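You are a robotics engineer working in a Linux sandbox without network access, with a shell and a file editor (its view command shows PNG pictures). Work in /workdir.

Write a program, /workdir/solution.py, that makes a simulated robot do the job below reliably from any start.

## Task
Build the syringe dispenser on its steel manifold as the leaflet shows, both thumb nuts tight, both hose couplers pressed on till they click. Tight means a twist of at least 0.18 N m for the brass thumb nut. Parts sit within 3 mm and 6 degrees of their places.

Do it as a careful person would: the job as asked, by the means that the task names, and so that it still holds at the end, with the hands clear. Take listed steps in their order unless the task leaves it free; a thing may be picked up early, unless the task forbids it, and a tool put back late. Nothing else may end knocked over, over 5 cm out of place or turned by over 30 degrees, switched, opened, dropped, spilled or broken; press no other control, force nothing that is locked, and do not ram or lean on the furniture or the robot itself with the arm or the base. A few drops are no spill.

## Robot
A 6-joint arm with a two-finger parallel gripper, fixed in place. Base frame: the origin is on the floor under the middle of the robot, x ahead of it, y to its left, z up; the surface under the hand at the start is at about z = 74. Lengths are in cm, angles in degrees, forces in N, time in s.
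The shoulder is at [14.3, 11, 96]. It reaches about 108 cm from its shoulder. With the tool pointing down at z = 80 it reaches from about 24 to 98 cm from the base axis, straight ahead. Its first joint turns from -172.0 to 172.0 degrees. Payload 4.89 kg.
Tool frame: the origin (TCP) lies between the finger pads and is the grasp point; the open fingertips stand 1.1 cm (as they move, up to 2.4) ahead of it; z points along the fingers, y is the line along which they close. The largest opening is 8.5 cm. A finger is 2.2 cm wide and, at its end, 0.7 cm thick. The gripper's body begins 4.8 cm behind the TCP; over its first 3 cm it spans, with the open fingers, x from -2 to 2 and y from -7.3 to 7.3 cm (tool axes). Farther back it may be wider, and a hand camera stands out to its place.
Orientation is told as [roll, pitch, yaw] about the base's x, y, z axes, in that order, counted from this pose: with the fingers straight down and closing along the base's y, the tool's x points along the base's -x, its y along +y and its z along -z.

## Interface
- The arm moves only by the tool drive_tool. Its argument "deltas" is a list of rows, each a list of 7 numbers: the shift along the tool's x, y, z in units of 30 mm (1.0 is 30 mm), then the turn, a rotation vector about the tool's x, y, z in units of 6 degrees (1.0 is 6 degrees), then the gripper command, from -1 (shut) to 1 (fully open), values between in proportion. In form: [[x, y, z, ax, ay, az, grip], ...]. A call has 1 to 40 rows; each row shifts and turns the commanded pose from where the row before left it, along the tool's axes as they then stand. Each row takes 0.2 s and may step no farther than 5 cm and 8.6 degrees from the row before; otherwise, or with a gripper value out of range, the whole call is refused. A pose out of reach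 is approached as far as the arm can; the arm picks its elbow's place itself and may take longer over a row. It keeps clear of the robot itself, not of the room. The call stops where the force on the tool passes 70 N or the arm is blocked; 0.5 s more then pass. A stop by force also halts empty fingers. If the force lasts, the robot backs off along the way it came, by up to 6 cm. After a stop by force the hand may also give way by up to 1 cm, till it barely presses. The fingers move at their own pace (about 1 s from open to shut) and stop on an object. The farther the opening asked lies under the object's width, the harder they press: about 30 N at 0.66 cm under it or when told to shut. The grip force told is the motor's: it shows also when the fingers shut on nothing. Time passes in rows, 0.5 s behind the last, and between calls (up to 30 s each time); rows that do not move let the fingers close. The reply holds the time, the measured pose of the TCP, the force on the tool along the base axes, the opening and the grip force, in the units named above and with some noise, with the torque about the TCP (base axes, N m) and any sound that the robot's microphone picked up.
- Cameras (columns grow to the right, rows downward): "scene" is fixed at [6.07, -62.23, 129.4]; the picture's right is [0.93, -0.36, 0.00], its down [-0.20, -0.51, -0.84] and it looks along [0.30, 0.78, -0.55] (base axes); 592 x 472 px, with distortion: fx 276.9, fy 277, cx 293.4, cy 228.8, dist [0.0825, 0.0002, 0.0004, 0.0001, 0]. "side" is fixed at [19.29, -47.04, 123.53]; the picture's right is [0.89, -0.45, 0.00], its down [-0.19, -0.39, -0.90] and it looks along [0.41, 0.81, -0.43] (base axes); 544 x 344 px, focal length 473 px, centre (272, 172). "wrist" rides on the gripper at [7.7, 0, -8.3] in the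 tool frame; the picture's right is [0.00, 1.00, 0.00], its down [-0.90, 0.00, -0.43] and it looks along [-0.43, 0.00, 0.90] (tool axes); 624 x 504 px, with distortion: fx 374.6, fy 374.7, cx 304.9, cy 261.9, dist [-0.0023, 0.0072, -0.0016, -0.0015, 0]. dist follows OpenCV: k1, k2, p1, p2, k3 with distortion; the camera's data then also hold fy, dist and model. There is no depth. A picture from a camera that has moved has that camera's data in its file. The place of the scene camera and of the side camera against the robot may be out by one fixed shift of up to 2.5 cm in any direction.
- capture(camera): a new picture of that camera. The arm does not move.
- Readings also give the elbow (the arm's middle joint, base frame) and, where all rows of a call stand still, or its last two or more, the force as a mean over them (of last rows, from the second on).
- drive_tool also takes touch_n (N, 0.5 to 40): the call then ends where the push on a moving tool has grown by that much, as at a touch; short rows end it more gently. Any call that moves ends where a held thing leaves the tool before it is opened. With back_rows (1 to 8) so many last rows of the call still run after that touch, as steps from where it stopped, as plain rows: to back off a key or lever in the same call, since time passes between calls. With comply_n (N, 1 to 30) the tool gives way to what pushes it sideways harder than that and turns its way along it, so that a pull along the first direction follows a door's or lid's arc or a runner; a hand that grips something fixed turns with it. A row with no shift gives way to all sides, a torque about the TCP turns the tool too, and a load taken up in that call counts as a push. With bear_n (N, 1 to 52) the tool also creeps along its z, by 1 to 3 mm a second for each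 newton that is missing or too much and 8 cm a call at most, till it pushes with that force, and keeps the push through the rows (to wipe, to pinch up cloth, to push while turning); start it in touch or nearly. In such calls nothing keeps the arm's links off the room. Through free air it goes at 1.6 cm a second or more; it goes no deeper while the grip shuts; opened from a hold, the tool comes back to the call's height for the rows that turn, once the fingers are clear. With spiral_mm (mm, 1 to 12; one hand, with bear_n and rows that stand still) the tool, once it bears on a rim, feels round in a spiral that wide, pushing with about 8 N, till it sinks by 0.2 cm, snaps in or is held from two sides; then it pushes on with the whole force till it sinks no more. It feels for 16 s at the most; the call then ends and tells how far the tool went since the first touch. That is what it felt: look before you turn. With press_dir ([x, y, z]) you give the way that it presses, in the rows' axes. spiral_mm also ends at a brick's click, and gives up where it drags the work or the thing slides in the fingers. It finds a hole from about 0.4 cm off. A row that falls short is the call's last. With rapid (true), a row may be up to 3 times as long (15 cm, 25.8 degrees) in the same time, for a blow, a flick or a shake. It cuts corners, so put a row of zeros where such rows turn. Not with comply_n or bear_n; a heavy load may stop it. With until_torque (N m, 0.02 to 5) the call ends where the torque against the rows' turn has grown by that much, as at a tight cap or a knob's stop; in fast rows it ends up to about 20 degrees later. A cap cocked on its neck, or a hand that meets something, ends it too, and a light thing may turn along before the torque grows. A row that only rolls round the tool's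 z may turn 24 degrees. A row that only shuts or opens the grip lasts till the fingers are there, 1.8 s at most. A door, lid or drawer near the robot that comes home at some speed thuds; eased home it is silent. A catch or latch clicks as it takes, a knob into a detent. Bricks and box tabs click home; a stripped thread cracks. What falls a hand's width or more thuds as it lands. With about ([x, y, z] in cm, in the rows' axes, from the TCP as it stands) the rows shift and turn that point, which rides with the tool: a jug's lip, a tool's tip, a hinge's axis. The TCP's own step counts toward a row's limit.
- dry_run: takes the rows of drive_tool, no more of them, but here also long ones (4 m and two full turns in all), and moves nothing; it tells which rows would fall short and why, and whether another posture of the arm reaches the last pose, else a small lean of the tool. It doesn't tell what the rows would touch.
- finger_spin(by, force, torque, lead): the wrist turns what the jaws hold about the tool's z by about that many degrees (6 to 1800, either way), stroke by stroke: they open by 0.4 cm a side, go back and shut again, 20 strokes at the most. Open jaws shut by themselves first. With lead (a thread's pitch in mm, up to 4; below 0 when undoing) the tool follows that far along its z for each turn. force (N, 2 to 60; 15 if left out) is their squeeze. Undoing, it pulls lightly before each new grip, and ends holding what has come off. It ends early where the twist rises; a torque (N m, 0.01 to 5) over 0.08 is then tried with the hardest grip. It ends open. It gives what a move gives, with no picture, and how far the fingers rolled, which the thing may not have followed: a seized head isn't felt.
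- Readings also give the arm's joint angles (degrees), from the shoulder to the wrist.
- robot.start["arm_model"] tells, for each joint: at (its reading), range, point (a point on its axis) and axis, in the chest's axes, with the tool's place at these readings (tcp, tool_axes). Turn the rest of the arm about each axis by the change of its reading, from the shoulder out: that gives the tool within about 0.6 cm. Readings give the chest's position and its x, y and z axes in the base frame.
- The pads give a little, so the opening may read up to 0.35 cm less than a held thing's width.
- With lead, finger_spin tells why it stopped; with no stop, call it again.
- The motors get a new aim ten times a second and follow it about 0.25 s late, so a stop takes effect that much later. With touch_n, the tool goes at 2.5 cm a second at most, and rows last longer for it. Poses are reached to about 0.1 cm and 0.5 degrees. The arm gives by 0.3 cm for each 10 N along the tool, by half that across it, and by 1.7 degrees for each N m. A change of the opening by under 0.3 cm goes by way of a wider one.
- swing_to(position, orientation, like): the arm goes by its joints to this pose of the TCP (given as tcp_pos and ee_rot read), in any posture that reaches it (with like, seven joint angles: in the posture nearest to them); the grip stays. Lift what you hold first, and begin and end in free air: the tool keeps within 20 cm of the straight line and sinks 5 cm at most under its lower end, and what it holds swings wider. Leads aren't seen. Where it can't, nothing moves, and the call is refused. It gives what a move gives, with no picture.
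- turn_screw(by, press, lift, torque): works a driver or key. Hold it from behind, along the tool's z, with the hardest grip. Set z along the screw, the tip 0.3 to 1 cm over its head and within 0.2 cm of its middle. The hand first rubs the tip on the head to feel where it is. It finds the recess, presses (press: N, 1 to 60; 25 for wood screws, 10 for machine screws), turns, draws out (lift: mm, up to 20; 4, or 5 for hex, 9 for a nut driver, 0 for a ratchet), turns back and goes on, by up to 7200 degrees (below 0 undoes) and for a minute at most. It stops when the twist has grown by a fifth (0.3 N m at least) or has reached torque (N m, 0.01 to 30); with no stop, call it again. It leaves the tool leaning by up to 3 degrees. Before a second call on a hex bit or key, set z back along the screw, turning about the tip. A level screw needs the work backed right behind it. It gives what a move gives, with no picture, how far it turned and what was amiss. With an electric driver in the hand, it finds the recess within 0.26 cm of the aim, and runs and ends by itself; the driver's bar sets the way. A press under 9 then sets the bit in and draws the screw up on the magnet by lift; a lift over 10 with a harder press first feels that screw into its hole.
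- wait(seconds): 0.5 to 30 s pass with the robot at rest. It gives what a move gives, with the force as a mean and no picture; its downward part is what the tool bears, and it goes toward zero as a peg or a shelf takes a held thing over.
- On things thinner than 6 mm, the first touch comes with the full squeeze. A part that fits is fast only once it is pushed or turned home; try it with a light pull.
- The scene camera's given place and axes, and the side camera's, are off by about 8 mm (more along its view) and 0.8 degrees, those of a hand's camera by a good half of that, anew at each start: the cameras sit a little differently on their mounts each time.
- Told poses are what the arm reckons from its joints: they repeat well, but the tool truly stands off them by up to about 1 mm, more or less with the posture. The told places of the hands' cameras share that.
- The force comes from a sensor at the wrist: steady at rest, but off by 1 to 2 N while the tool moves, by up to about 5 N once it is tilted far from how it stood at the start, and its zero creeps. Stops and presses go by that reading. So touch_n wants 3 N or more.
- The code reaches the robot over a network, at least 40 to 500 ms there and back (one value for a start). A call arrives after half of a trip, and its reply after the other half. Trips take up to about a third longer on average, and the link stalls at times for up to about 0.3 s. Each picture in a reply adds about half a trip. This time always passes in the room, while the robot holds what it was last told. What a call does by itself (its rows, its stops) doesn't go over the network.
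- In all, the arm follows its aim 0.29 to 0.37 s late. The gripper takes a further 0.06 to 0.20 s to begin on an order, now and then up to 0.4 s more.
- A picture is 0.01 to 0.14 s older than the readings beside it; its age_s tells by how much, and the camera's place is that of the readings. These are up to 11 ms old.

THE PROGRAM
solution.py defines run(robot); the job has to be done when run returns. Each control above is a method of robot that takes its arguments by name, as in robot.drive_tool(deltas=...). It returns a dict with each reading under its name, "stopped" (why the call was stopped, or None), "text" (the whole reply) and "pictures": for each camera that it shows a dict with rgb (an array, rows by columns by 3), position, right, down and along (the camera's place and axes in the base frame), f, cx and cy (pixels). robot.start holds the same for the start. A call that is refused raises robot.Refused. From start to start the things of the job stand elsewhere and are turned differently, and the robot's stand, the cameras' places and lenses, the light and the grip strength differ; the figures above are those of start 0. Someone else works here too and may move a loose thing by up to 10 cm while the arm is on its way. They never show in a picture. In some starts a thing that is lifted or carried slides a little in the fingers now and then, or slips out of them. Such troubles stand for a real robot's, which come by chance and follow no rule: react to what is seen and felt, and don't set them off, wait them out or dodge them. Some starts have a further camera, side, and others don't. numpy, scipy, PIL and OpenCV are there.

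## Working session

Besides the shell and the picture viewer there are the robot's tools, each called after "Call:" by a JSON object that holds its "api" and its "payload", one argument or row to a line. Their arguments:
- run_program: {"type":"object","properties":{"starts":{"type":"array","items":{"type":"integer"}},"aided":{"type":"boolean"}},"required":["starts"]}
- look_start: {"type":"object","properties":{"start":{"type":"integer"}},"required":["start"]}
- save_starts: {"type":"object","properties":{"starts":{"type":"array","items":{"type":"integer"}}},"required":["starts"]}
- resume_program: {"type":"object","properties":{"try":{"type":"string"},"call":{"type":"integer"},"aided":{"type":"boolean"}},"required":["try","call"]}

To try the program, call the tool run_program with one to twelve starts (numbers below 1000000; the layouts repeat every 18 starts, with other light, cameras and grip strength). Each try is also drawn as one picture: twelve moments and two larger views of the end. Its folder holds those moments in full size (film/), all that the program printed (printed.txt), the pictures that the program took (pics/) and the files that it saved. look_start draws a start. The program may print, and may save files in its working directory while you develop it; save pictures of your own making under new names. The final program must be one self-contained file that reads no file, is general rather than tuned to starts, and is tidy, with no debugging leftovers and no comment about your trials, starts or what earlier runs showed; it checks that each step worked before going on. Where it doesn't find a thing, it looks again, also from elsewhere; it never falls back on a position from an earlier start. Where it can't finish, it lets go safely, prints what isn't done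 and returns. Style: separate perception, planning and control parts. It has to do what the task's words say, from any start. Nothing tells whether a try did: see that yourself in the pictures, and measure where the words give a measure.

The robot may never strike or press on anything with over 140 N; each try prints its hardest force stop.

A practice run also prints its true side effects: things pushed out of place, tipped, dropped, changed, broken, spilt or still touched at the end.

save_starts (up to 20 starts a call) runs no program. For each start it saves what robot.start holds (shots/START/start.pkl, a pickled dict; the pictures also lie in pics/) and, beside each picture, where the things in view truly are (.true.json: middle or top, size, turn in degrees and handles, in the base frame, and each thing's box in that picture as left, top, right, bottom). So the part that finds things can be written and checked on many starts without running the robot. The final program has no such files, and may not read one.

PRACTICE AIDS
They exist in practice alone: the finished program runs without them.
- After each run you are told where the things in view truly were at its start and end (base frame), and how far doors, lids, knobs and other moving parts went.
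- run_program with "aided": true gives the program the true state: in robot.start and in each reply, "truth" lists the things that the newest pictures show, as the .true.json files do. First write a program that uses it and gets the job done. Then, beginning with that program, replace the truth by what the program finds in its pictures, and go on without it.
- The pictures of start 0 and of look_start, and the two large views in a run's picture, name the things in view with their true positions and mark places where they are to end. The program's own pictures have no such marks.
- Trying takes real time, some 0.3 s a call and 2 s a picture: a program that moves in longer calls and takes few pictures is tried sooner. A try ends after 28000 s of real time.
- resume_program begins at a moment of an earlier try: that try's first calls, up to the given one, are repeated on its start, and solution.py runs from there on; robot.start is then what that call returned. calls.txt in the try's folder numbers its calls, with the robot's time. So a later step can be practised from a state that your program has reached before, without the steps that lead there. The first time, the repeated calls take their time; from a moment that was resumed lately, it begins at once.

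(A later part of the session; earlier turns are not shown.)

```bash
cd /workdir/dev; cat src/30_planning.py src/40_control.py
```

```text
# ======================================================================================
# Planning
# ======================================================================================

TRAVEL = 14.5      # height over the table at which the lowest point of hand and load travels
LOOK = 9.0         # least height of the fingertips over the table before a part has been looked at
PLAY = 0.7         # how much wider than a part the fingers open where room is short

# The width of each part between the fingers, and the height of the fingertips over its foot.
GRIPS = {RING: (1.9, 0.25), BARREL: (1.8, 3.2), SLEEVE: (1.6, 3.8), PLUNGER: (1.6, 4.2), NUT: (2.6, 0.45),
         PLATE: (3.2, -0.4), BAR: (2.2, -0.2), **{kind: (1.6, 0.45) for kind in COUPLERS.values()}}


@dataclass(eq=False)
class Seat:
    """Where a part belongs: its foot in the manifold's frame, and how far it slides on to get there."""
    kind: Kind
    place: tuple
    depth: float


def leaflet_steps():
    """The seats of all parts, step by step."""
    return [("couplers", [Seat(COUPLERS[colour], (x, y, DECK), 1.0) for colour, (x, y) in PORTS.items()]),
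            ("seal rings", [Seat(RING, (x, ROW, DECK), 2.0) for x in SPIGOTS]),
            ("barrels", [Seat(BARREL, (x, ROW, 3.6), 1.0) for x in SPIGOTS]),
            ("spacer sleeves", [Seat(SLEEVE, (x, ROW, DECK), 8.6) for x in STUDS]),
            ("clamp plate", [Seat(PLATE, (0, ROW, 9.2), 2.0)]),
            ("thumb nuts", [Seat(NUT, (x, ROW, 9.8), 1.4) for x in STUDS]),
            ("plungers", [Seat(PLUNGER, (x, ROW, 5.9), 4.0) for x in SPIGOTS]),
            ("drive bar", [Seat(BAR, (0, ROW, 11.3), 1.3)])]


def pointing_down(position, heading=0.0):
    return Pose(position, turn(Z * heading) @ FINGERS_DOWN)


def lean_and_heading(pose):
    """A tool's orientation as a turn about the vertical, followed by a lean (a rotation vector)."""
    lean = turn_onto(-Z, pose.R[:, 2])
    return turn_of(lean), turn_of(lean.T @ pose.R @ FINGERS_DOWN)[2]


def between(start, end, swing=0.0, step=4.5):
    """Poses from start to end, close enough for one row each; the heading turns by about 'swing'."""
    (lean0, heading0), (lean1, heading1) = lean_and_heading(start), lean_and_heading(end)
    swing += (heading1 - heading0 - swing + 180) % 360 - 180
    count = int(np.ceil(max(np.linalg.norm(end.p - start.p) / step, (abs(swing) + np.linalg.norm(lean1 - lean0)) / 8, 1)))
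    return [Pose(start.p + t * (end.p - start.p), turn(lean0 + t * (lean1 - lean0)) @ turn(Z * (heading0 + t * swing)) @ FINGERS_DOWN)
            for t in np.arange(1, count + 1) / count]


def pinch(point, heading, lean, width):
    """The tool's pose, leaning about its closing line, at which the pads come down as far as the point."""
    R = pointing_down(point, heading).R @ turn(Y * lean)
    corner_z = fingertip(width) - 0.37
    p = point - R @ (0.73 * np.clip(-2 * R[2, 0], -1, 1), 0, corner_z)
    p[2] = point[2] + 0.37 - R[2] @ (0.73 * np.sign(-R[2, 0]), 0, corner_z)
    return Pose(p, R)


def heading_of(direction):
    return np.degrees(np.arctan2(direction[1], direction[0]))


def upright_grasps(part, table):
    """Sets of grasps, the most wanted first: from straight above, then leaning more and more to reach farther."""
    width, bite = GRIPS[part.kind]
    point = np.r_[part.pose.p[:2], max(part.pose.p[2] + bite, table + 0.15)]
    headings = range(0, 360, 10) if part.kind.round else heading_of(part.pose.R[:, 0]) + np.array([0, 180])
    for lean in (0, 10, 20, 30, 40):
        tools = [pinch(point, heading, signed, width) for heading in headings for signed in {-lean, lean}]
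        yield [tool for tool in tools if abs(tool.R[:2, 2] @ unit(point[:2])) >= 0.7 * np.sin(np.radians(lean)) - 1e-6]


def lying_grasps(part, table):
    """Sets of grasps: aslant over its top, from which it can be stood up; failing that, any that moves it."""
    width, body = GRIPS[part.kind][0], part.kind.solids[part.kind is PLUNGER]
    heading = heading_of(part.axis)

    def grasps(headings, leans, shares):
        points = [part.pose.apply(Z * (body.z0 + share * (body.z1 - body.z0))) for share in shares]
        return [pinch(np.r_[point[:2], max(point[2] - 0.8, table + 0.12)], heading, lean, width)
                for point in points for heading in headings for lean in leans]

    yield grasps([heading], (55 if body.z1 < 3 else 47,), (0.72, 0.6))
    yield grasps([heading, heading + 180], (0,), (0.5, 0.3, 0.7, 0.15, 0.85))
    yield grasps([heading, heading + 180], (-30, -15, 15, 30), (0.5, 0.3, 0.7))


def squared(pose, kind):
    """The pose in the tool frame that a part takes as the flat pads close on it."""
    R = turn_onto(pose.R[:, 2], pose.R[:, 2] * (1, 0, 1)) @ pose.R
    if not kind.round:
        R = turn_onto(R[:, 1], Y * np.sign(R[1, 1])) @ R
    middle = pose.apply(kind.middle) * (1, 0, 1)
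    return Pose(middle - R @ kind.middle, R)


def spheres_in(box, radius):
    """Spheres (x, y, z, r) that line a box."""
    radius = min(radius, (box.high - box.low).min() / 2)
    centres = lattice(*(np.linspace(a + radius, b - radius, int(np.ceil((b - a) / (2 * radius) - 1e-6)))
                        for a, b in zip(box.low, box.high)))
    centres = centres[box.distance(centres) > -1.01 * radius]
    return np.c_[centres, np.full(len(centres), radius)]


@functools.lru_cache(maxsize=None)
def hand_spheres(gap):
    boxes = [*hand(gap).kind.solids, CAMERA_BODY]
    return np.vstack([spheres_in(box, 0.25 if box.high[2] > -1.0 else 0.5 if box.high[2] > -5.0 else 1.0) for box in boxes])


def body_spheres(gap, held=None):
    """The hand and what it holds as spheres in the tool frame."""
    spheres = hand_spheres(round(gap, 1))
    if held is None:
        return spheres
    kind = held.kind
    load = spheres_in(Box(*zip(kind.hull.min(0), kind.hull.max(0))), 0.8)
    return np.vstack([spheres, np.c_[held.pose.apply(load[:, :3]), load[:, 3]]])


def hang(tool, gap, held=None):
    """How far the lowest point of the hand and its load lies under the TCP."""
    spheres = body_spheres(gap, held)
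    return float(np.max(spheres[:, 3] - spheres[:, :3] @ tool.R[2]))


def clearance(centres, radii, things):
    """For each set of spheres, the least distance from any of the things (3 cm at most)."""
    least = np.full(centres.shape[:-1], 3.0)
    radii = np.broadcast_to(radii, least.shape)
    for thing in things:
        near = np.linalg.norm(centres - thing.middle, axis=-1) < thing.kind.radius + radii + 3.0
        if near.any():
            least[near] = np.minimum(least[near], thing.distance(centres[near]) - radii[near])
    return least.min(-1)


def hand_room(tools, spheres, things):
    return clearance(np.array([tool.apply(spheres[:, :3]) for tool in tools]), spheres[:, 3], things)


class Linkage:
    """The arm's joints, after the model that the robot tells."""

    def __init__(self, start):
        model, chest = start["arm_model"], Pose(start["chest position"], np.array(start["chest axes"]).T)
        self.moving = np.flatnonzero(np.any(model["axis"], axis=1))
        self.rest, self.limits = (np.array(model[key])[self.moving] for key in ("at", "range"))
        self.points = chest.apply(np.array(model["point"])[self.moving])
        self.axes = unit(np.array(model["axis"])[self.moving] @ chest.R.T)
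        self.tool = chest @ Pose(model["tcp"], Rotation.from_matrix(np.array(model["tool_axes"]).T).as_matrix())

    def forward(self, joints):
        """The tool's pose, and a point and the axis of each joint."""
        pose, points, axes = Pose(), [], []
        for point, axis, R in zip(self.points, self.axes, turn(self.axes * (joints - self.rest)[:, None])):
            points.append(pose.apply(point))
            axes.append(pose.R @ axis)
            pose = pose @ Pose(point - R @ point, R)
        return pose @ self.tool, np.array(points), np.array(axes)

    def solve(self, goal):
        """The joint angles for a pose in the arm's usual posture; None if it is out of reach or near a limit."""
        joints = self.rest.copy()
        joints[0] += np.degrees(np.arctan2(*goal.p[1::-1]) - np.arctan2(*self.tool.p[1::-1]))
        joints[5] += joints[0] - self.rest[0] - lean_and_heading(goal)[1] + lean_and_heading(self.tool)[1]
        for _ in range(14):
            tool, points, axes = self.forward(joints)
            error = np.r_[goal.p - tool.p, turn_of(goal.R @ tool.R.T)]
            if abs(error).max() < 0.05:
                joints[5] = (joints[5] + 180) % 360 - 180
                margin = np.minimum(joints - self.limits[:, 0], self.limits[:, 1] - joints)
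                return joints if margin.min() > 5 and joints[2] > 18 and abs(joints[4]) > 20 else None
            slopes = np.vstack([np.radians(np.cross(axes, tool.p - points)).T, axes.T])
            step = np.linalg.solve(slopes.T @ slopes + 1e-4 * np.eye(6), slopes.T @ error)
            joints += step * min(1.0, 20 / abs(step).max())
        return None

    def link_points(self, joints):
        """Points along the forearm and the wrist."""
        tool, points, _ = self.forward(joints)
        chain = [*points[2:5], tool.apply(-24.2 * Z), tool.apply(-17.0 * Z)]
        return np.vstack([np.linspace(a, b, 6) for a, b in zip(chain, chain[1:])])


@dataclass
class Stance:
    """A pose of the hand at a part, the opening it has there, and the room left round it."""
    tool: Pose
    gap: float
    room: float = 0.0


class Planner:
    LINK_RADIUS = 6.0

    def __init__(self, scene, linkage):
        self.scene, self.linkage = scene, linkage

    def arm_fits(self, tool):
        joints = self.linkage.solve(tool)
        if joints is None:
            return False
        points = self.linkage.link_points(joints)
        return (points[:, 2].min() > self.scene.level + self.LINK_RADIUS + 1.0
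                and clearance(points[None], self.LINK_RADIUS, self.scene.things())[0] > 0.5)

    def room(self, tools, gap, ignore, held=None):
        """The least clearance on the way down to each of the poses."""
        spheres, things = body_spheres(gap, held), self.scene.things(ignore)
        return np.min([hand_room([tool.shifted(rise * Z) for tool in tools], spheres, things) for rise in (0, 1.5, 4)], axis=0)

    def choose(self, tools, gaps, ignore, now, held=None):
        """The stance with the most room that the arm can come down into; ties go to the shortest turn."""
        spheres = body_spheres(gaps[0])
        tools = [tool for tool in tools
                 if (tool.apply(spheres[:, :3])[:, 2] - 2 * spheres[:, 3]).min() > self.scene.level - 0.35]
        options = []
        for gap in gaps if tools else ():
            for tool, room in zip(tools, self.room(tools, gap, ignore, held)):
                worth = min(room, 0.9) + 0.4 * gap - np.linalg.norm(turn_of(tool.R @ now.R.T)) / 900
                options.append((worth, Stance(tool, gap, room)))
        unfit = set()
        for _, stance in sorted(options, key=lambda option: -option[0]):
            up = (self.scene.level + TRAVEL + 4 - stance.tool.p[2]) * Z
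            if stance.tool not in unfit and self.arm_fits(stance.tool.shifted(up)) and self.arm_fits(stance.tool):
                return stance
            unfit.add(stance.tool)
        return None

    def grasp(self, part, now, ignore=()):
        width, best = GRIPS[part.kind][0], None
        for tools in (upright_grasps if is_upright(part) else lying_grasps)(part, self.scene.level):
            stance = self.choose(tools, (width + 2 * PLAY, width + PLAY), [part, *ignore], now)
            if stance and (best is None or stance.room > best.room + 0.15):
                best = stance
            if best and best.room > 0.2:
                break
        return best

    def placing(self, held, goal, now):
        """How to stand so that the held part comes to the goal; a round part may have any heading."""
        headings = range(0, 360, 10) if held.kind.round else (0, 180)
        tools = [goal @ Pose(R=turn(Z * heading)) @ held.pose.inverse() for heading in headings]
        return self.choose(tools, (GRIPS[held.kind][0] + PLAY,), (), now)

    def free_spots(self, near):
        """Places on the table, within easy reach and with room all round, nearest first."""
        spots = near * (1, 1, 0) + lattice(np.arange(-44, 31, 2), np.arange(-50, 51, 2), self.scene.level)
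        spots = np.array([spot for spot in spots if self.scene.inland(spot) > 7 and 45 < np.hypot(*spot[:2]) < 84])
        around = np.vstack([circle(4.5, 0.5), circle(6.0, 6.0), circle(1.5, 0.5, 4)])
        room = clearance(spots[:, None] + around, 0.0, self.scene.things())
        return spots[np.argsort(np.linalg.norm(spots - near, axis=1) - 10 * room)][:120:6]

    def putting_down(self, held, now):
        """A stance that stands the held part on a free place, or lays it there ready to be stood up."""
        load = now @ held.pose
        for spot in self.free_spots(now.p):
            if angle_between(held.axis, -Z) < 55 and held.kind is not PLUNGER:
                lift = 0.0 if held.kind.round else 0.6
                goals = [Pose(spot + lift * Z, turn(Z * heading)) for heading in range(0, 360, 15)]
            else:
                level = turn_onto(load.R[:, 2], load.R[:, 2] * (1, 1, 0)) @ load.R
                turns = [turn(Z * (heading_of(-spot) + side - heading_of(level[:, 2]))) @ level for side in (-55, 55)]
                goals = [Pose(spot + (held.kind.size[0] / 2 + 0.1) * Z - R @ held.kind.middle, R) for R in turns]
            stance = self.choose([goal @ held.pose.inverse() for goal in goals], (GRIPS[held.kind][0] + 2.0,), (), now, held)
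            if stance and stance.room > 0.8:
                return stance
        return None

    def route(self, start, joints, goal, gap, held):
        """Poses that lead up, across and down to the goal, as low as is safe; None if there is no way."""
        target = self.linkage.solve(goal)
        if target is None:
            return None
        swing = (target[0] - target[5]) - (joints[0] - joints[5])
        spheres, things = body_spheres(gap, held), self.scene.things()
        drop = max(hang(pose, gap, held) for pose in (start, *between(start, goal, swing)))
        for extra, inward in itertools.product((0, 6, 13), (0, 12, 24)):
            height = self.scene.level + TRAVEL + drop + extra
            up, over = (pose.shifted(max(0.0, height - pose.p[2]) * Z) for pose in (start, goal))
            across = between(up, over, swing, 3.0 if inward else 4.5)
            bow = np.sin(np.linspace(0, np.pi, len(across) + 1)[1:]) * min(inward, len(across))
            across = [pose.shifted(-depth * unit(pose.p * (1, 1, 0))) for pose, depth in zip(across, bow)]
            room = hand_room([up, *across], spheres, things)
            if room.min() > min(1.5, room[0] - 0.2, room[-1] - 0.2) and all(map(self.arm_fits, across[:0:-2])):
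                legs = (between(start, up, step=3.5) if up.p[2] > start.p[2] + 0.05 else [], across,
                        between(over, goal, step=3.0) if over.p[2] > goal.p[2] + 0.05 else [])
                return [pose for leg in legs if leg for pose in (*leg, leg[-1])][:-1]
        return None
# ======================================================================================
# Control
# ======================================================================================

class Mishap(Exception):
    """A step went wrong in a way that a new look and a new attempt may mend."""


class Misfit(Mishap):
    """The held part did not go onto its seat."""


class Arm:
    """Moves are reckoned from the measured pose, so that small errors don't add up."""

    def __init__(self, robot):
        self.robot, self.reading = robot, robot.start
        self.linkage = Linkage(robot.start)
        self.grip = 1.0
        self.held = None
        self.sounds = []
        self.camera = Camera(robot.start["pictures"]["wrist"], self.pose)

    @property
    def pose(self):
        R = Rotation.from_euler("xyz", self.reading["ee_rot"], degrees=True).as_matrix()
        return Pose(self.reading["tcp_pos"], R @ FINGERS_DOWN)

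    @property
    def up(self):
        """The upward direction in the tool frame."""
        return self.pose.R[2]

    @property
    def gap(self):
        return float(np.clip(self.reading["finger_gap"], 0, OPEN))

    @property
    def force(self):
        return np.array(self.reading["force"])

    @property
    def joints(self):
        return np.array(self.reading["joint angles"])[self.linkage.moving]

    @property
    def load(self):
        """The pose of the held part in the base frame."""
        return self.pose @ self.held.pose

    def call(self, control, **arguments):
        try:
            self.reading = control(**arguments)
        except self.robot.Refused as refusal:
            raise Mishap(f"the robot refused a move ({refusal})") from refusal
        self.sounds += re.findall(r"\w+", str(self.reading.get("heard") or ""))

    def look(self):
        picture = self.robot.capture(camera="wrist")["pictures"]["wrist"]
        return View(picture, self.camera, self.gap, self.held)

    def set_gap(self, gap):
        """Takes effect with the next rows."""
        self.grip = float(np.clip(2 * gap / OPEN - 1, -1, 1))

    def follow(self, poses, **options):
        """Drives through the poses, one row each; returns why it was stopped, if it was."""
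        steps = [a.inverse() @ b for a, b in zip([self.pose, *poses], poses)]
        rows = [[*map(float, step.p / 3), *map(float, turn_of(step.R) / 6), self.grip] for step in steps]
        for first in range(0, len(rows), 40):
            self.call(self.robot.drive_tool, deltas=rows[first:first + 40], **options)
            if self.held and self.gap < GRIPS[self.held.kind][0] - 0.6:
                name, self.held = self.held.kind.name, None
                raise Mishap(f"the {name} is not in the fingers")
            if self.reading["stopped"]:
                break
        return self.reading["stopped"]

    def move(self, goal, step=3.0, **options):
        return self.follow(between(self.pose, goal, step=step), **options)

    def shift(self, by, step=3.0, **options):
        return self.move(self.pose.shifted(by), step, **options)

    def stay(self, rows=1, **options):
        return self.follow([self.pose] * rows, **options)

    def home_in(self, goal, heights):
        """Comes down on a pose in short legs, each of which mends the error left by the one before."""
        for height in heights:
            if self.move(goal.shifted(height * Z), 0.5, touch_n=5):
                return False
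        return True

    def feel_down(self, distance, step=0.15, touch=4.0):
        """Goes down until something is touched; returns whether it was."""
        return bool(self.shift(-distance * Z, step, touch_n=touch))

    def bear_down(self, force, rows=5, **options):
        return self.stay(rows, bear_n=force, press_dir=[float(v) for v in -self.up], **options)

    def ease_off(self, free_force):
        """Rises until the tool barely presses."""
        for _ in range(3):
            push = self.force[2] - free_force[2]
            if push > 4.0:
                self.shift(0.03 * (push - 2.0) * Z, 0.3)

    def holds_fast(self, free_force):
        """Pulls lightly on what the fingers hold, then relaxes; returns whether it stayed."""
        start = self.pose.p[2]
        for _ in range(12):
            if self.force[2] - free_force[2] < -2.0 or self.pose.p[2] > start + 0.15:
                break
            self.shift(0.05 * Z)
        return self.pose.p[2] < start + 0.15

    def spin(self, torque, lead):
        """Turns a nut on for a while, and ends open; returns whether it came up against that torque."""
        self.call(self.robot.finger_spin, by=1800, force=20, torque=torque, lead=lead)
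        self.set_gap(self.gap)
        return "rose to the torque" in (self.reading["stopped"] or "")

    def clasp(self):
        self.set_gap(0)
        self.stay()

    def let_go(self, gap):
        self.held = None
        self.set_gap(gap)
        self.stay()
```

```bash
cd /workdir/dev; cat src/50_job.py
```

```text
# ======================================================================================
# Job
# ======================================================================================

class Unfinished(Exception):
    """The job cannot be carried on."""


class Job:
    ATTEMPTS = 7
    TWIST = 0.25       # asked of the thumb nuts, with a margin over the 0.18 N m that count as tight
    PITCH = 0.8        # of the studs, in mm

    def __init__(self, robot):
        self.arm = Arm(robot)
        self.scene = Scene()
        self.planner = Planner(self.scene, self.arm.linkage)
        self.seated = {}
        self.just_surveyed = False

    # ---- Looking ----

    def travel(self, goal):
        arm = self.arm
        route = self.planner.route(arm.pose, arm.joints, goal, max(arm.gap, OPEN * (arm.grip + 1) / 2), arm.held)
        if route is None or arm.follow(route):
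            raise Mishap("the hand did not get where it was sent")

    def rise(self, height=TRAVEL):
        """Goes straight up until hand and load are that high over the table."""
        arm = self.arm
        arm.shift(max(0.0, self.scene.level + height + hang(arm.pose, arm.gap, arm.held) - arm.pose.p[2]) * Z, 1.5)

    def tour(self, poses, farthest=83.0):
        """Pictures from all the poses that the arm can reach."""
        views = []
        if self.arm.held is None:
            self.arm.set_gap(OPEN)
        for pose in poses:
            pose = pose.shifted(min(0.0, farthest - np.hypot(*pose.p[:2])) * unit(pose.p * (1, 1, 0)))
            if self.planner.arm_fits(pose):
                self.travel(pose)
                views.append(self.arm.look())
        return views

    def get_bearings(self):
        """Finds the manifold from high up, measures the camera's pose on it, and surveys the table."""
        arm, scene = self.arm, self.scene
        arm.shift((TABLE + 44 - arm.pose.p[2]) * Z)
        side = 1 if arm.pose.p[1] > 0 else -1
        views = []
        for x, ys in ((46, (45, 15, -15, -45)), (60, (-60, -30, 0, 30, 60)), (30, (60, 30, -30, -60))):
            views += self.tour([pointing_down((x, side * y, TABLE + 46)) for y in ys])
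            arm.camera.table_tint = table_tint(views)
            calibrate_on_fingers(arm.camera, views)
            if scene.get_bearings(views, (15, -100), (125, 100)):
                break
        else:
            raise Mishap("the manifold was not found")
        over = scene.manifold.pose.p + 20 * Z
        outward = heading_of(over) - 10
        close = self.tour([pointing_down(over + (-6, 0, 12))] + [pointing_down(over, outward + h) for h in (-100, 0, 100)])
        if calibrate_on_manifold(arm.camera, close, scene.manifold) < 0.5:
            raise Mishap("the close views of the manifold don't agree")
        scene.level = scene.manifold.pose.p[2]
        self.survey(close)

    def survey(self, views=(), seat=None, variant=0):
        """Finds all things anew, also on and over that seat. Each variant looks from other places."""
        centre = self.scene.manifold.pose.p + 34 * Z + (0, -7, 7)[variant % 3] * (X + Y)
        offsets = [(-18, y, 0) for y in (-27, 0, 25, 48)] + [(0, y, 0) for y in (46, 23, -3, -28)]
        views = [*views, *self.tour([pointing_down(centre + offset) for offset in offsets])]
        self.scene.survey(views, self.arm.held, seat)
        self.just_surveyed = True

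    # ---- Fetching ----

    def choose_part(self, kind):
        """The part of a kind that is easiest to take, with its grasp."""
        options = []
        for part in self.scene.loose:
            if part.kind is kind:
                stance = self.planner.grasp(part, self.arm.pose)
                ease = (min(stance.room, 0.5) if stance else -9) - 0.2 * (not is_upright(part))
                in_the_way = self.scene.manifold.distance(part.middle) < 4
                options.append((ease + in_the_way - np.linalg.norm(part.middle - self.arm.pose.p) / 1000, part, stance))
        if not options:
            raise Mishap(f"no {kind.name} was found")
        return max(options, key=lambda option: option[0])[1:]

    def blocker_of(self, part):
        """The loose thing that has to go before a part can be taken."""
        near = [other for other in self.scene.loose if other is not part and other.kind.round
                and np.linalg.norm(other.middle - part.middle) < 9]
        options = []
        for other in near:
            freed, own = self.planner.grasp(part, self.arm.pose, [other]), self.planner.grasp(other, self.arm.pose)
            if freed and own:
                options.append((min(freed.room, 0.5) + min(own.room, 0.3) + 0.01 * other.middle[2], other))
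        return max(options, key=lambda option: option[0])[1] if options else None

    def fetch(self, kind):
        """Ends with a part of that kind upright in the hand."""
        for _ in range(6):
            part, stance = self.choose_part(kind)
            if stance is None or stance.room < 0.15 or self.scene.is_pinned(part):
                blocker = self.blocker_of(part)
                if blocker is not None:
                    self.pick(blocker)
                    self.put_down()
                    continue
            self.pick(part)
            if angle_between(self.arm.held.axis, -Z) < {NUT: 2.5, PLUNGER: 55}.get(kind, 12):
                return
            self.put_down()
        raise Mishap(f"no {kind.name} could be got at")

    def look_at(self, part, over):
        """Fits a part anew from close by, and from more sides if it lies or isn't made out at once."""
        scene, before = self.scene, part.pose
        others = scene.things([part])
        heading = lean_and_heading(over)[1] if is_upright(part) else heading_of(part.axis)
        sides = [pointing_down((*part.middle[:2], over.p[2] + 2), heading + h) for h in (100, -100)]
        for detour in ([], sides) if is_upright(part) else (sides,):
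            views = self.tour(detour, 90.0)
            self.travel(over)
            views.append(self.arm.look())
            part.pose = before
            share = locate_resting(part, views, 0.8, others)
            if max(visibility(part, view, others) for view in views) > 0.5 and is_seen(part, share, views, others):
                break
        else:
            raise Mishap(f"the {part.kind.name} is not where it was")
        if not self.just_surveyed and scene.has_strangers(views[-1], part.middle, 7.0):
            raise Mishap(f"something new may stand near the {part.kind.name}")

    def pick(self, part):
        arm, scene = self.arm, self.scene
        stance = self.planner.grasp(part, arm.pose)
        if stance is None:
            raise Mishap(f"the {part.kind.name} is out of reach")
        clear = max(scene.level + LOOK, part.pose.apply(part.kind.hull)[:, 2].max() + 2.5)
        rise = (clear + hang(stance.tool, stance.gap) - stance.tool.p[2]) * Z
        before = part.pose
        self.look_at(part, stance.tool.shifted(rise))
        tool = part.pose @ before.inverse() @ stance.tool
        if self.planner.room([tool], stance.gap, [part])[0] < -0.1:
            raise Mishap(f"there is no room to take the {part.kind.name}")
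        self.just_surveyed = False
        arm.set_gap(stance.gap)
        arm.move(tool.shifted(rise))
        if not arm.home_in(tool, (0.8, 0.0)) and arm.pose.p[2] > tool.p[2] + 0.25:
            raise Mishap(f"the fingers met something at the {part.kind.name}")
        arm.clasp()
        scene.loose.remove(part)
        if abs(arm.gap - GRIPS[part.kind][0]) < 0.45:
            arm.held = Thing(part.kind, squared(arm.pose.inverse() @ part.pose, part.kind), riding=True)
        if arm.held is None or track_in_hand(arm.held, arm.look(), unit(np.cross(Y, arm.up))) < 0.3:
            arm.let_go(stance.gap)
            raise Mishap(f"the fingers did not close on the {part.kind.name}")
        arm.shift((3.2 if part.kind is PLUNGER else 1.8) * Z, 0.6)

    def put_down(self):
        """Puts the held part on a free place, from where it is easy to take."""
        arm, held = self.arm, self.arm.held
        stance = self.planner.putting_down(held, arm.pose)
        if stance is None:
            raise Mishap(f"there is no place to put the {held.kind.name} down")
        self.travel(stance.tool.shifted(3.0 * Z))
        free_force = arm.force
        goal = stance.tool @ held.pose
        track_in_hand(held, arm.look(), arm.up)
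        arm.move(goal.shifted(0.9 * Z) @ held.pose.inverse(), 0.6)
        arm.feel_down(2.0, 0.1, 3.0)
        arm.ease_off(free_force)
        self.scene.loose.append(Thing(held.kind, Pose((*arm.load.p[:2], goal.p[2]), goal.R)))
        arm.let_go(stance.gap)
        arm.shift(-4 * arm.pose.R[:, 2], 1.0)

    # ---- Mounting ----

    def aim(self, goal):
        """The tool's pose, turned as little as may be, that brings the held part to the goal."""
        load = self.arm.load
        if self.arm.held.kind.round:
            R = turn_onto(load.R[:, 2], Z) @ load.R
        else:
            R = goal.R @ turn(Z * (180 if goal.R[:, 0] @ load.R[:, 0] < 0 else 0))
        return Pose(goal.p, R) @ self.arm.held.pose.inverse()

    def left(self, goal):
        """How far the held part has still to go down."""
        return self.arm.load.p[2] - goal.p[2]

    def sight(self, seat, shift):
        """Looks at the held part and at the manifold; returns the pose that the part is to have."""
        view = self.arm.look()
        if track_in_hand(self.arm.held, view, self.arm.up) < 0.3:
            raise Mishap(f"the {seat.kind.name} is not made out in the hand")
        if self.scene.refit_manifold(view, shift) < 0.45:
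            raise Mishap("the manifold is not where it was")
        return self.scene.sight_seat(seat, view)

    def mount(self, seat):
        arm = self.arm
        stance = self.planner.placing(arm.held, self.scene.seat_pose(seat), arm.pose)
        if stance is None or stance.room < -0.1:
            raise Mishap(f"there is no room to put the {seat.kind.name} on")
        self.travel(stance.tool.shifted((TRAVEL - seat.place[2]) * Z))
        goal = self.sight(seat, 0.5)
        if seat.place[2] + seat.depth < 10:
            arm.move(self.aim(goal.shifted((seat.depth + 1.8) * Z)), 1.5, touch_n=8)
            goal = self.sight(seat, 0.15)
        free_force = arm.force
        arm.home_in(self.aim(goal.shifted(seat.depth * Z)), (1.2, 0.7, 0.35))
        self.enter(seat, goal)
        if seat.kind is NUT:
            self.screw_on(goal)
        elif seat.kind in COUPLERS.values():
            self.press_home(seat, goal, free_force)
        else:
            self.slide_on(seat, goal)
            arm.ease_off(free_force)
        arm.let_go(stance.gap)
        self.rise()
        self.confirm(seat)

    def enter(self, seat, goal):
        """Brings the held part past the rim of what it goes onto or into."""
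        arm = self.arm

        def on_rim():
            return arm.feel_down(self.left(goal) - seat.depth + 0.55) and self.left(goal) > seat.depth - 0.35

        if not on_rim():
            return
        if seat.kind is not PLUNGER:
            arm.bear_down(9, spiral_mm=3)
            if self.left(goal) > seat.depth - 0.25:
                raise Misfit(f"the {seat.kind.name} did not find its way on")
            return
        # Dragging its tip over the rim would swing the plunger in the fingers, so it pecks instead.
        for offset in (*circle(0.2, 0, 4), *circle(0.42, 0, 8)):
            arm.shift(0.5 * Z, 0.5)
            arm.home_in(self.aim(goal.shifted(seat.depth * Z + offset)), (0.4,))
            if not on_rim():
                return
        raise Misfit("the plunger did not find its barrel")

    def slide_on(self, seat, goal):
        arm = self.arm
        if self.left(goal) > 1.2:
            arm.feel_down(self.left(goal) - 0.8, 0.4, 6.0)
        arm.feel_down(max(self.left(goal), 0) + 0.5)
        if self.left(goal) > 0.25:
            arm.bear_down(12, spiral_mm=2)
            if self.left(goal) > 0.3:
                raise Misfit(f"the {seat.kind.name} stopped {self.left(goal):.1f} cm short of its seat")

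    def press_home(self, seat, goal, free_force):
        """Presses a coupler on, gently enough that it doesn't slide in the fingers, and tries it with a pull."""
        arm = self.arm
        for force in (8, 10, 13):
            arm.feel_down(max(self.left(goal), 0) + 0.4, 0.1)
            arm.bear_down(force, 4)
            arm.ease_off(free_force)
            if self.left(goal) < 0.3 and arm.holds_fast(free_force) and arm.sounds[-1:] != ["pop"]:
                return
        raise Misfit(f"the {seat.kind.name} did not click on")

    def screw_on(self, goal):
        """Runs a nut down its stud and tightens it."""
        arm = self.arm
        arm.feel_down(max(self.left(goal), 0) + 0.3, 0.1)
        if self.left(goal) > 0.9:
            raise Misfit("the thumb nut did not go down to the thread")
        width, bite = GRIPS[NUT]
        lowest = goal.p[2] + bite + fingertip(width)
        arm.let_go(width + PLAY)
        arm.move(Pose((*arm.pose.p[:2], lowest + 0.5), arm.pose.R), 0.3, touch_n=4)
        for twist in [self.TWIST] * 5 + [0.22] * 4:
            if arm.spin(twist, self.PITCH):
                return
            if arm.pose.p[2] < lowest + 0.1:
                arm.shift(0.25 * Z)
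        raise Unfinished("a thumb nut did not come tight")

    def confirm(self, seat):
        """Looks whether the part sits on its seat, from a second side if need be."""
        arm, scene = self.arm, self.scene
        arm.set_gap(5.5)
        arm.stay()
        part = scene.part_on(seat, [arm.look()])
        if part is None:
            part = scene.part_on(seat, self.tour(self.round_manifold()))
        if part is None:
            raise Mishap(f"the {seat.kind.name} is not seen on its seat")
        self.book(seat, part)

    def book(self, seat, part):
        self.scene.built.append(part)
        self.seated[seat] = part

    def round_manifold(self):
        """Poses that show the manifold from two sides."""
        over = self.scene.manifold.pose.p + 23 * Z
        return [pointing_down(over, heading_of(over) + h) for h in (-80, 60)]

    # ---- The whole ----

    def recover(self, seat, attempt):
        """Takes stock after a mishap: what fell may even have fallen into its place."""
        arm, scene = self.arm, self.scene
        spot = arm.pose.p
        self.rise()
        near = self.tour([pointing_down((*spot[:2], TABLE + 27), heading_of(spot) + h) for h in (-100, 100)])
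        self.survey(near, seat, attempt // 2)
        if arm.held is None and seat.kind not in (NUT, *COUPLERS.values()):
            goal = scene.seat_pose(seat)
            for part in scene.loose:
                if part.kind is seat.kind and is_upright(part) and np.linalg.norm(part.pose.p - goal.p) < 0.3:
                    scene.loose.remove(part)
                    self.book(seat, Thing(seat.kind, goal))
                    break
        elif arm.held and (arm.held.kind is not seat.kind or seat.kind is not PLUNGER):
            self.put_down()

    def fit(self, seat):
        """Gets a part onto its seat. A misfit is tried once more as it is held; anything else calls for a new survey."""
        trouble, misfits = None, 0
        for attempt in range(self.ATTEMPTS):
            try:
                if isinstance(trouble, Misfit) and misfits % 2:
                    self.rise()
                elif trouble:
                    self.recover(seat, attempt)
                if seat not in self.seated:
                    if self.arm.held is None:
                        self.fetch(seat.kind)
                    self.mount(seat)
                return
            except Mishap as mishap:
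                print(f"Trying again: {mishap}.")
                trouble, misfits = mishap, misfits + isinstance(mishap, Misfit)
        raise Unfinished(f"the {seat.kind.name} could not be put on")

    def begin(self):
        for _ in range(3):
            try:
                return self.get_bearings()
            except Mishap as mishap:
                print(f"Trying again: {mishap}.")
                self.scene.fixtures.clear()
        raise Unfinished("the manifold could not be located")

    def inspect(self):
        """The names of the built parts that are in plain view but no longer on their seats."""
        views = self.tour(self.round_manifold())
        others = self.scene.things()
        return [seat.kind.name for seat, part in self.seated.items()
                if max(visibility(part, view, others) for view in views) > 0.7 and self.scene.part_on(seat, views, [part]) is None]

    def let_go_safely(self):
        """Sets down what is held, if need be where it is, and takes the hand away."""
        arm = self.arm
        for step in (self.put_down, lambda: arm.feel_down(40, 0.5) and arm.let_go(arm.gap + 2 * PLAY)):
            with contextlib.suppress(Mishap):
                if arm.held:
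                    step()
        self.rise(22.0)

    def run(self):
        steps = leaflet_steps()
        try:
            self.begin()
            for _, seats in steps:
                for seat in seats:
                    self.fit(seat)
            amiss = self.inspect()
            print(f"Not seen in place at the end: {', '.join(amiss)}." if amiss else "The dispenser is built.")
        except (Unfinished, Mishap) as reason:
            undone = [name for name, seats in steps if any(seat not in self.seated for seat in seats)]
            print(f"Stopped: {reason}. Not done: {', '.join(undone) or 'the last look'}.")
            self.let_go_safely()


def run(robot):
    Job(robot).run()
```

```bash
cd /workdir/dev; cat wrap.py build.py lib.py ed.py lg.py; cat /tmp/t.py; ls /workdir/runs
```

```text
# ---------------- development wrapper ----------------
import pickle, traceback, time
np.set_printoptions(precision=2, suppress=True, linewidth=200)
_log = open('log.txt', 'a'); _n = [0]; _R = [None]
def note(*a): _log.write('   # ' + ' '.join(str(x) for x in a) + '\n'); _log.flush()
_print = print
def print(*a): _print(f'[{_n[0]}]', *[str(x).replace('Trying again: ', '') for x in a]); note('PRINT', *a)
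class _Spy:
    def __init__(s, r): s.r = r; s.start = r.start; s.Refused = r.Refused
    def __getattr__(s, name):
        def call(**k):
            try: rep = getattr(s.r, name)(**k)
            except s.r.Refused as e: note('REFUSED', name, e); raise
            _n[0] += 1
            if name == 'capture': _log.write(f'{_n[0]} capture\n'); _truth(rep, None); return rep
            d = k.get('deltas'); o = {a: b for a, b in k.items() if a not in ('deltas', 'press_dir')}
            what = f"{len(d)}r {np.sum(d, 0)[:3] * 3} g{(d[-1][6] + 1) * 4.25:.1f}" if d else name
            known = ('clock', 'tcp_pos', 'ee_rot', 'force', 'moment', 'finger_gap', 'grasp_force', 'joint', 'elbow', 'chest')
            extra = ' | '.join(l for l in rep['text'].split('\n') if not l.startswith(known))
            _log.write(f"{_n[0]} {what} {o or ''} t{rep.get('clock')} p{rep.get('tcp_pos')} e{rep.get('ee_rot')} F{rep.get('force')} M{rep.get('moment')} g{rep.get('finger_gap')}/{rep.get('grasp_force')} {extra}\n"); _log.flush()
            _truth(rep, rep)
            return rep
        return call
_seen = {}; _last = [None]; _T = [[]]
def _truth(rep, reading):
    T = rep.get('truth')
    if not T or not _R[0]: return
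    T = T['things'] if isinstance(T, dict) else T; _T[0] = T; a = _R[0].arm; r = reading or a.reading; mine = None
    tool = Pose(r['tcp_pos'], Rotation.from_euler('xyz', r['ee_rot'], degrees=True).as_matrix() @ FINGERS_DOWN)
    if a.held:
        c = [t for t in T if t['name'].split()[-1] == a.held.kind.name.split()[-1]]
        t = min(c, key=lambda t: np.linalg.norm(t['centre'] - tool.p)) if c else None
        if t and np.linalg.norm(t['centre'] - tool.p) < 7:
            mine = t; now = tool.local(t['centre'])
            if _last[0] is None or np.linalg.norm(now - _last[0]) > 0.16 or not reading:
                note('TRUE in hand', now, 'err', now - a.held.middle, 'tilt', t['tilt'], 'tool', round(angle_between(tool.R[:, 2], -Z))); _last[0] = now
    else: _last[0] = None
    for t in T:
        old = _seen.setdefault(t['name'], [])
        if t is not mine and not any(np.linalg.norm(np.subtract(t['centre'], o)) < 0.45 for o in old):
            old.append(t['centre'])
            if _R[0].scene.loose and not any(np.linalg.norm(x.middle - t['centre']) < 0.6 for x in _R[0].scene.things()) and np.linalg.norm(t['centre'] - tool.p) > 6: note('TRUE new', t['name'], t['centre'], 'tilt', t['tilt'])
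def _built(r, s, seat):
    m = s.scene.manifold.pose
    c = [t for t in _T[0] if t['name'].split()[-1] == seat.kind.name.split()[-1]]
    want = m.apply(np.add(seat.place, seat.kind.middle))
    if c: t = min(c, key=lambda t: np.linalg.norm(t['centre'] - want)); note('TRUE seat', t['name'], t['centre'] - want, 'tilt', t['tilt'])
def _draw(view, things, others, name):
    im = cv2.resize(view.rgb[..., ::-1].astype('u1'), None, fx=2, fy=2, interpolation=cv2.INTER_CUBIC)
    for t in things:
        for q in Outline(view, t, others).pixels * 2 + .5: cv2.circle(im, (int(round(q[0])), int(round(q[1]))), 1, (0, 255, 255) if t.riding else (0, 255, 0), -1)
    cv2.imwrite(f'v{name}.jpg', im, [1, 90])
def _state(job):
    f = lambda t: (t.kind.name, t.pose.p, t.pose.R)
    a, sc = job.arm, job.scene
    return dict(cam=(a.camera.pose.p, a.camera.pose.R), told=(a.camera.told.p, a.camera.told.R), tint=a.camera.table_tint, level=sc.level, table=sc.table,
                fixtures=[f(t) for t in sc.fixtures.values()], loose=[f(t) for t in sc.loose], built=[f(t) for t in sc.built], held=a.held and f(a.held), grip=a.grip, reading={k: v for k, v in a.reading.items() if k != 'pictures'})
_pending = []
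def _flush():
    while _pending:
        v, n = _pending.pop(); T = _R[0].scene.things()
        if _R[0].scene.loose or _R[0].scene.built: _draw(v, T + v.riders[1:], T, f'{n:03d}')
def _hook(owner, name, after=None, before=None):
    f = getattr(owner, name) if not isinstance(owner, dict) else owner[name]
    def g(*a, **k):
        if before: before(*a, **k)
        r = f(*a, **k)
        if after: after(r, *a, **k)
        return r
    if isinstance(owner, dict): owner[name] = g
    else: setattr(owner, name, g)
def _tilt(h): return round(float(np.degrees(np.arctan2(h.axis[0], -h.axis[2]))), 1)
_hook(Arm, 'look', before=lambda s: _R[0] and pickle.dump(_state(_R[0]), open(f's{_n[0] + 1:03d}.pkl', 'wb')), after=lambda r, s: _pending.append((r, _n[0])) if r.tool.p[2] < 104 else None)
_hook(Arm, 'follow', before=lambda *a, **k: _flush())
_hook(globals(), 'track_in_hand', before=lambda h, v, *a, **k: note('in hand was', h.pose.p, _tilt(h)), after=lambda r, h, v, *a, **k: note('in hand now', h.pose.p, _tilt(h), 'merit', np.round(r, 2)))
_hook(Scene, 'refit_manifold', after=lambda r, s, *a: note('manifold', round(r, 2), s.manifold.pose.p, round(np.degrees(np.arctan2(*s.manifold.pose.R[1::-1, 0])), 2)))
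_hook(Scene, 'survey', after=lambda r, s, *a, **k: note('survey', {k.name.split()[-1]: s.count(k) for k in s.LOOSE}, [k.name for k in s.fixtures], [(t.kind.name, t.middle) for t in s.loose if not is_upright(t)]))
_hook(globals(), 'calibrate_on_manifold', after=lambda r, c, v, m: note('calib', round(r, 2), c.pose.p, m.pose.p))
_hook(Job, 'pick', before=lambda s, p, *a: note('PICK', p.kind.name, p.pose.p, p.axis))
_hook(Job, 'mount', before=lambda s, seat: note('MOUNT', seat.kind.name, seat.place))
_hook(Job, 'fit', before=lambda s, seat: pickle.dump(_state(s), open(f'fit{_n[0]:03d}.pkl', 'wb')))
_hook(Scene, 'sight_seat', after=lambda r, s, seat, v: seat.kind in (PLUNGER, BAR) and note('guide', r.p - s.seat_pose(seat).p))
_hook(globals(), 'is_seen', after=lambda r, t, sh, vs, o: r or note('unseen', t.kind.name, round(sh, 2), round(merit(t, vs, o), 2)))
_hook(Planner, 'placing', after=lambda r, *a, **k: note('placing room', r and round(r.room, 2)))
_hook(Job, 'put_down', before=lambda s: note('PUT DOWN'))
_hook(Scene, 'has_strangers', after=lambda r, s, v, p, *a: note('part at', p, 'strangers', r))
_hook(Job, '__init__', after=lambda r, s, robot: _R.__setitem__(0, s))
_hook(Job, 'book', after=lambda r, s, seat, part: _built(r, s, seat))
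_run = run
def run(robot):
    try: _run(_Spy(robot))
    except Exception: note(traceback.format_exc()); _print(traceback.format_exc()[-200:])
    _flush(); note('cpu', time.process_time())
"""python3 dev/build.py [dev-wrapper files...]: concatenates dev/src into solution.py"""
import glob,sys,os
here=os.path.dirname(os.path.abspath(__file__))
def source(): return '\n\n\n'.join(open(f).read().strip('\n') for f in sorted(glob.glob(here+'/src/*.py'))).replace('import Rotation\n\n\n','import Rotation\n\n\n')+'\n'
if __name__=='__main__':
    s=source()+''.join('\n\n'+open(f).read() for f in sys.argv[1:])
    open(here+'/../solution.py','w').write(s); print(len(s.splitlines()),'lines')
import build,pickle,glob,time,sys,os
for _f in sorted(glob.glob(build.here+'/src/*.py')): exec(compile(open(_f).read(),_f,'exec'))
np.set_printoptions(precision=2,suppress=True,linewidth=170)
cv2.setNumThreads(1)
RUNS=sorted(glob.glob('/workdir/runs/00[89]_*'))
def tool_of(l): return Pose(l['tcp_pos'],Rotation.from_euler('xyz',l['ee_rot'],degrees=True).as_matrix()@FINGERS_DOWN)
def load(run,names):
    cam=None;V={}
    for n in names:
        d=pickle.load(open(f'{run}/{n}.pkl','rb')); c=d['pictures']['wrist']
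        cam=cam or Camera(c,tool_of(d['last'])); V[n]=View(c,cam,d['last']['finger_gap'])
    cam.table_tint=table_tint(list(V.values())[:4])
    return cam,V
def truth(run): return pickle.load(open(run+'/truth.pkl','rb'))
def yaw_of(t): return np.degrees(np.arctan2(t.pose.R[1,0],t.pose.R[0,0]))
def draw(view,things,others=(),crop=None,size=(400,323),pad=10):
    uv=np.vstack([Outline(view,t,others).pixels for t in things]+[np.zeros((0,2))])
    im=view.rgb[...,::-1].astype('u1'); lo=np.zeros(2,int)
    if crop and len(uv):
        lo=(uv.min(0)-pad).clip(0).astype(int); hi=(uv.max(0)+pad).astype(int); im=im[lo[1]:hi[1],lo[0]:hi[0]]
    k=min(size[0]/im.shape[1],size[1]/im.shape[0]); im=cv2.resize(im,None,fx=k,fy=k,interpolation=cv2.INTER_CUBIC)
    for q in (uv-lo+.5)*k-.5: cv2.circle(im,(int(round(q[0])),int(round(q[1]))),1 if k>1.2 else 0,(0,255,0),-1)
    im=im[:size[1],:size[0]]
    return cv2.copyMakeBorder(im,0,size[1]-im.shape[0],0,size[0]-im.shape[1],0)
def sheet(f,tiles,c):
    tiles=list(tiles)
    while len(tiles)%c: tiles.append(0*tiles[0])
    cv2.imwrite(f,np.vstack([np.hstack(tiles[i:i+c]) for i in range(0,len(tiles),c)]))
def load_cal(run,names):
    cam,V=load(run,names); c=pickle.load(open('/workdir/dev/cal.pkl','rb'))[run]; cam.pose=Pose(c[0],c[1]); return cam,V,Thing(MANIFOLD,Pose(c[2],c[3]))
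def true_things(run):
    K={'seal ring':RING,'amber barrel':BARREL,'plunger':PLUNGER,'clamp plate':PLATE,'drive bar':BAR,'spacer sleeve':SLEEVE,'brass thumb nut':NUT}
    out=[]
    for t in truth(run):
        k=K.get(t['name'])
        if k and not t['tilt']: out.append(Thing(k,Pose([*t['centre'][:2],t['foot_top_z'][0]-.08],turn(Z*t['yaw']))))
    return out
KINDS={k.name:k for k in [MANIFOLD,RACK,BOARD,REST,LEAFLET,*Scene.LOOSE]}
def saved_scene(tag): return [Thing(KINDS[n],Pose(p,R)) for n,p,R in pickle.load(open(f'/tmp/scene_{tag}.pkl','rb')) if n!='table']
def run_of(tag): return [r for r in RUNS if r.endswith(f'start{tag}')][0]
ALL='o0 o1 o2 o3 c0 c1 c2 c3 s0 s1 s2 s3 s4 s5 s6 s7'.split()
import json
def picture(run,n):
    f=f'/workdir/runs/{run}/pics/{n:03d}_wrist'; c=json.load(open(f+'.json')); c['rgb']=cv2.imread(f+'.png')[...,::-1]; return c
def replay(run,n,views=None):
    s=pickle.load(open(f'/workdir/runs/{run}/s{n:03d}.pkl','rb'))
    T=lambda t,r=False:Thing(KINDS[t[0]],Pose(t[1],Rotation.from_matrix(t[2]).as_matrix()),r)
    cam=Camera.__new__(Camera); cam.pose=Pose(*s['cam']); cam.told=Pose(*s['told']); cam.table_tint=s['tint']
    sc=Scene(); sc.level=s['level']; sc.table=s['table']; sc.fixtures={KINDS[t[0]]:T(t) for t in s['fixtures']}; sc.loose=[T(t) for t in s['loose']]; sc.built=[T(t) for t in s['built']]
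    held=s['held'] and T(s['held'],True)
    return sc,View(picture(run,n),cam,float(np.clip(s['reading']['finger_gap'],0,OPEN)),held),held
def loglines(run):
    n=0
    for l in open(f'/workdir/runs/{run}/log.txt'):
        if l[:1].isdigit(): n=int(l.split()[0])
        yield n,l.strip()
def note(*a): pass
@functools.lru_cache(None)
def _pics(run):
    caps=[n for n,l in loglines(run) if l.endswith(' capture') and l[:1].isdigit()]
    files=sorted(glob.glob(f'/workdir/runs/{run}/pics/*_wrist.png'),key=lambda f:int(os.path.basename(f).split('_')[0]))
    return dict(zip(caps,files[len(files)-len(caps):]))
def picture(run,n):
    f=_pics(run)[n][:-4]; c=json.load(open(f+'.json')); c['rgb']=cv2.imread(f+'.png')[...,::-1]; return c
def surveys(run):
    """(call, capture numbers) of each survey in a run."""
    out=[];caps=[]
    for n,l in loglines(run):
        if l[:1].isdigit() and l.endswith(' capture'): caps.append(n)
        elif l.startswith('# survey'): out.append((n,caps[-12 if not out else -10:])); caps=[]
        elif l.startswith('# PRINT'): caps=[]
    return out
def resurvey(run,caps,seat=None):
    sc,v,h=replay(run,caps[-1]); V=[replay(run,n)[1] for n in caps]
    for w in V: w.camera=v.camera
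    sc.survey(V,h,seat); return sc,V
def sub(f,a,b):
    f='/workdir/dev/src/'+f if f[0].isdigit() else '/workdir/dev/'+f
    s=open(f).read(); assert s.count(a)==1,(f,a,s.count(a)); open(f,'w').write(s.replace(a,b))
def span(f,a,b,new):
    f='/workdir/dev/src/'+f if f[0].isdigit() else '/workdir/dev/'+f
    s=open(f).read(); assert s.count(a)==1,(f,a,s.count(a)); i=s.index(a); j=s.index(b,i) if b else len(s); open(f,'w').write(s[:i]+new+s[j:])
import sys,re
# lg.py run from to [pattern]: compact log
run,a,b=sys.argv[1],int(sys.argv[2]),int(sys.argv[3]); n=0
import glob
f=glob.glob(f'/workdir/runs/{run}/log.txt')[0]
for l in open(f):
    m=re.match(r'(\d+) ',l)
    if m: n=int(m.group(1))
    if not a<=n<=b or l.endswith(' capture\n'): continue
    l=l.replace('; the commanded pose now lies on the row\'s line, as far along as the tool got','').replace('the force on the tool changed by as much as was asked','TOUCH').replace('stopped in row','row').replace('the tool went since the first touch','went')
    l=re.sub(r' t[\d.]+ p',' p',l); l=re.sub(r'mean force: \[[^\]]*\]( \| )?','',l); l=l.replace(', ',' ').replace("'",'').replace('touch_n: ','t').replace('  ',' ').replace('  ',' ')
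    if '-m' not in sys.argv: l=re.sub(r' M\[[^\]]*\]','',l)
    pat=[x for x in sys.argv[4:] if x!='-m']
    if pat and not re.search(pat[0],l): continue
    print((f'{n}' if not m else '')+l.rstrip()[:260])
import sys; sys.path.insert(0,'/workdir/dev')
from lib import *
import lib
old=Scene.admit
def admit(s,r,w):
    if r and r[0][1].kind is PLUNGER: print('    ',[(round(a,2),t.middle[:2].round().tolist()) for a,t in r][:5])
    old(s,r,w)
Scene.admit=admit
for s in sys.argv[1:]:
    run=f'012_start{s}'; S=surveys(run)
    for n,caps in (S[0],S[-1]) if s!='6' else S[::3]:
        print(s,n); sc,V=resurvey(run,caps)
002_start4
003_start4
004_start4
005_start4
007_start0
008_start0
008_start1
008_start2
008_start5
009_start201
009_start202
009_start204
009_start205
009_start206
009_start207
009_start208
009_start209
009_start210
009_start211
009_start212
009_start214
010_start3
011_start3
012_start10
012_start11
012_start15
012_start17
012_start3
012_start6
013_start17
014_start17
```

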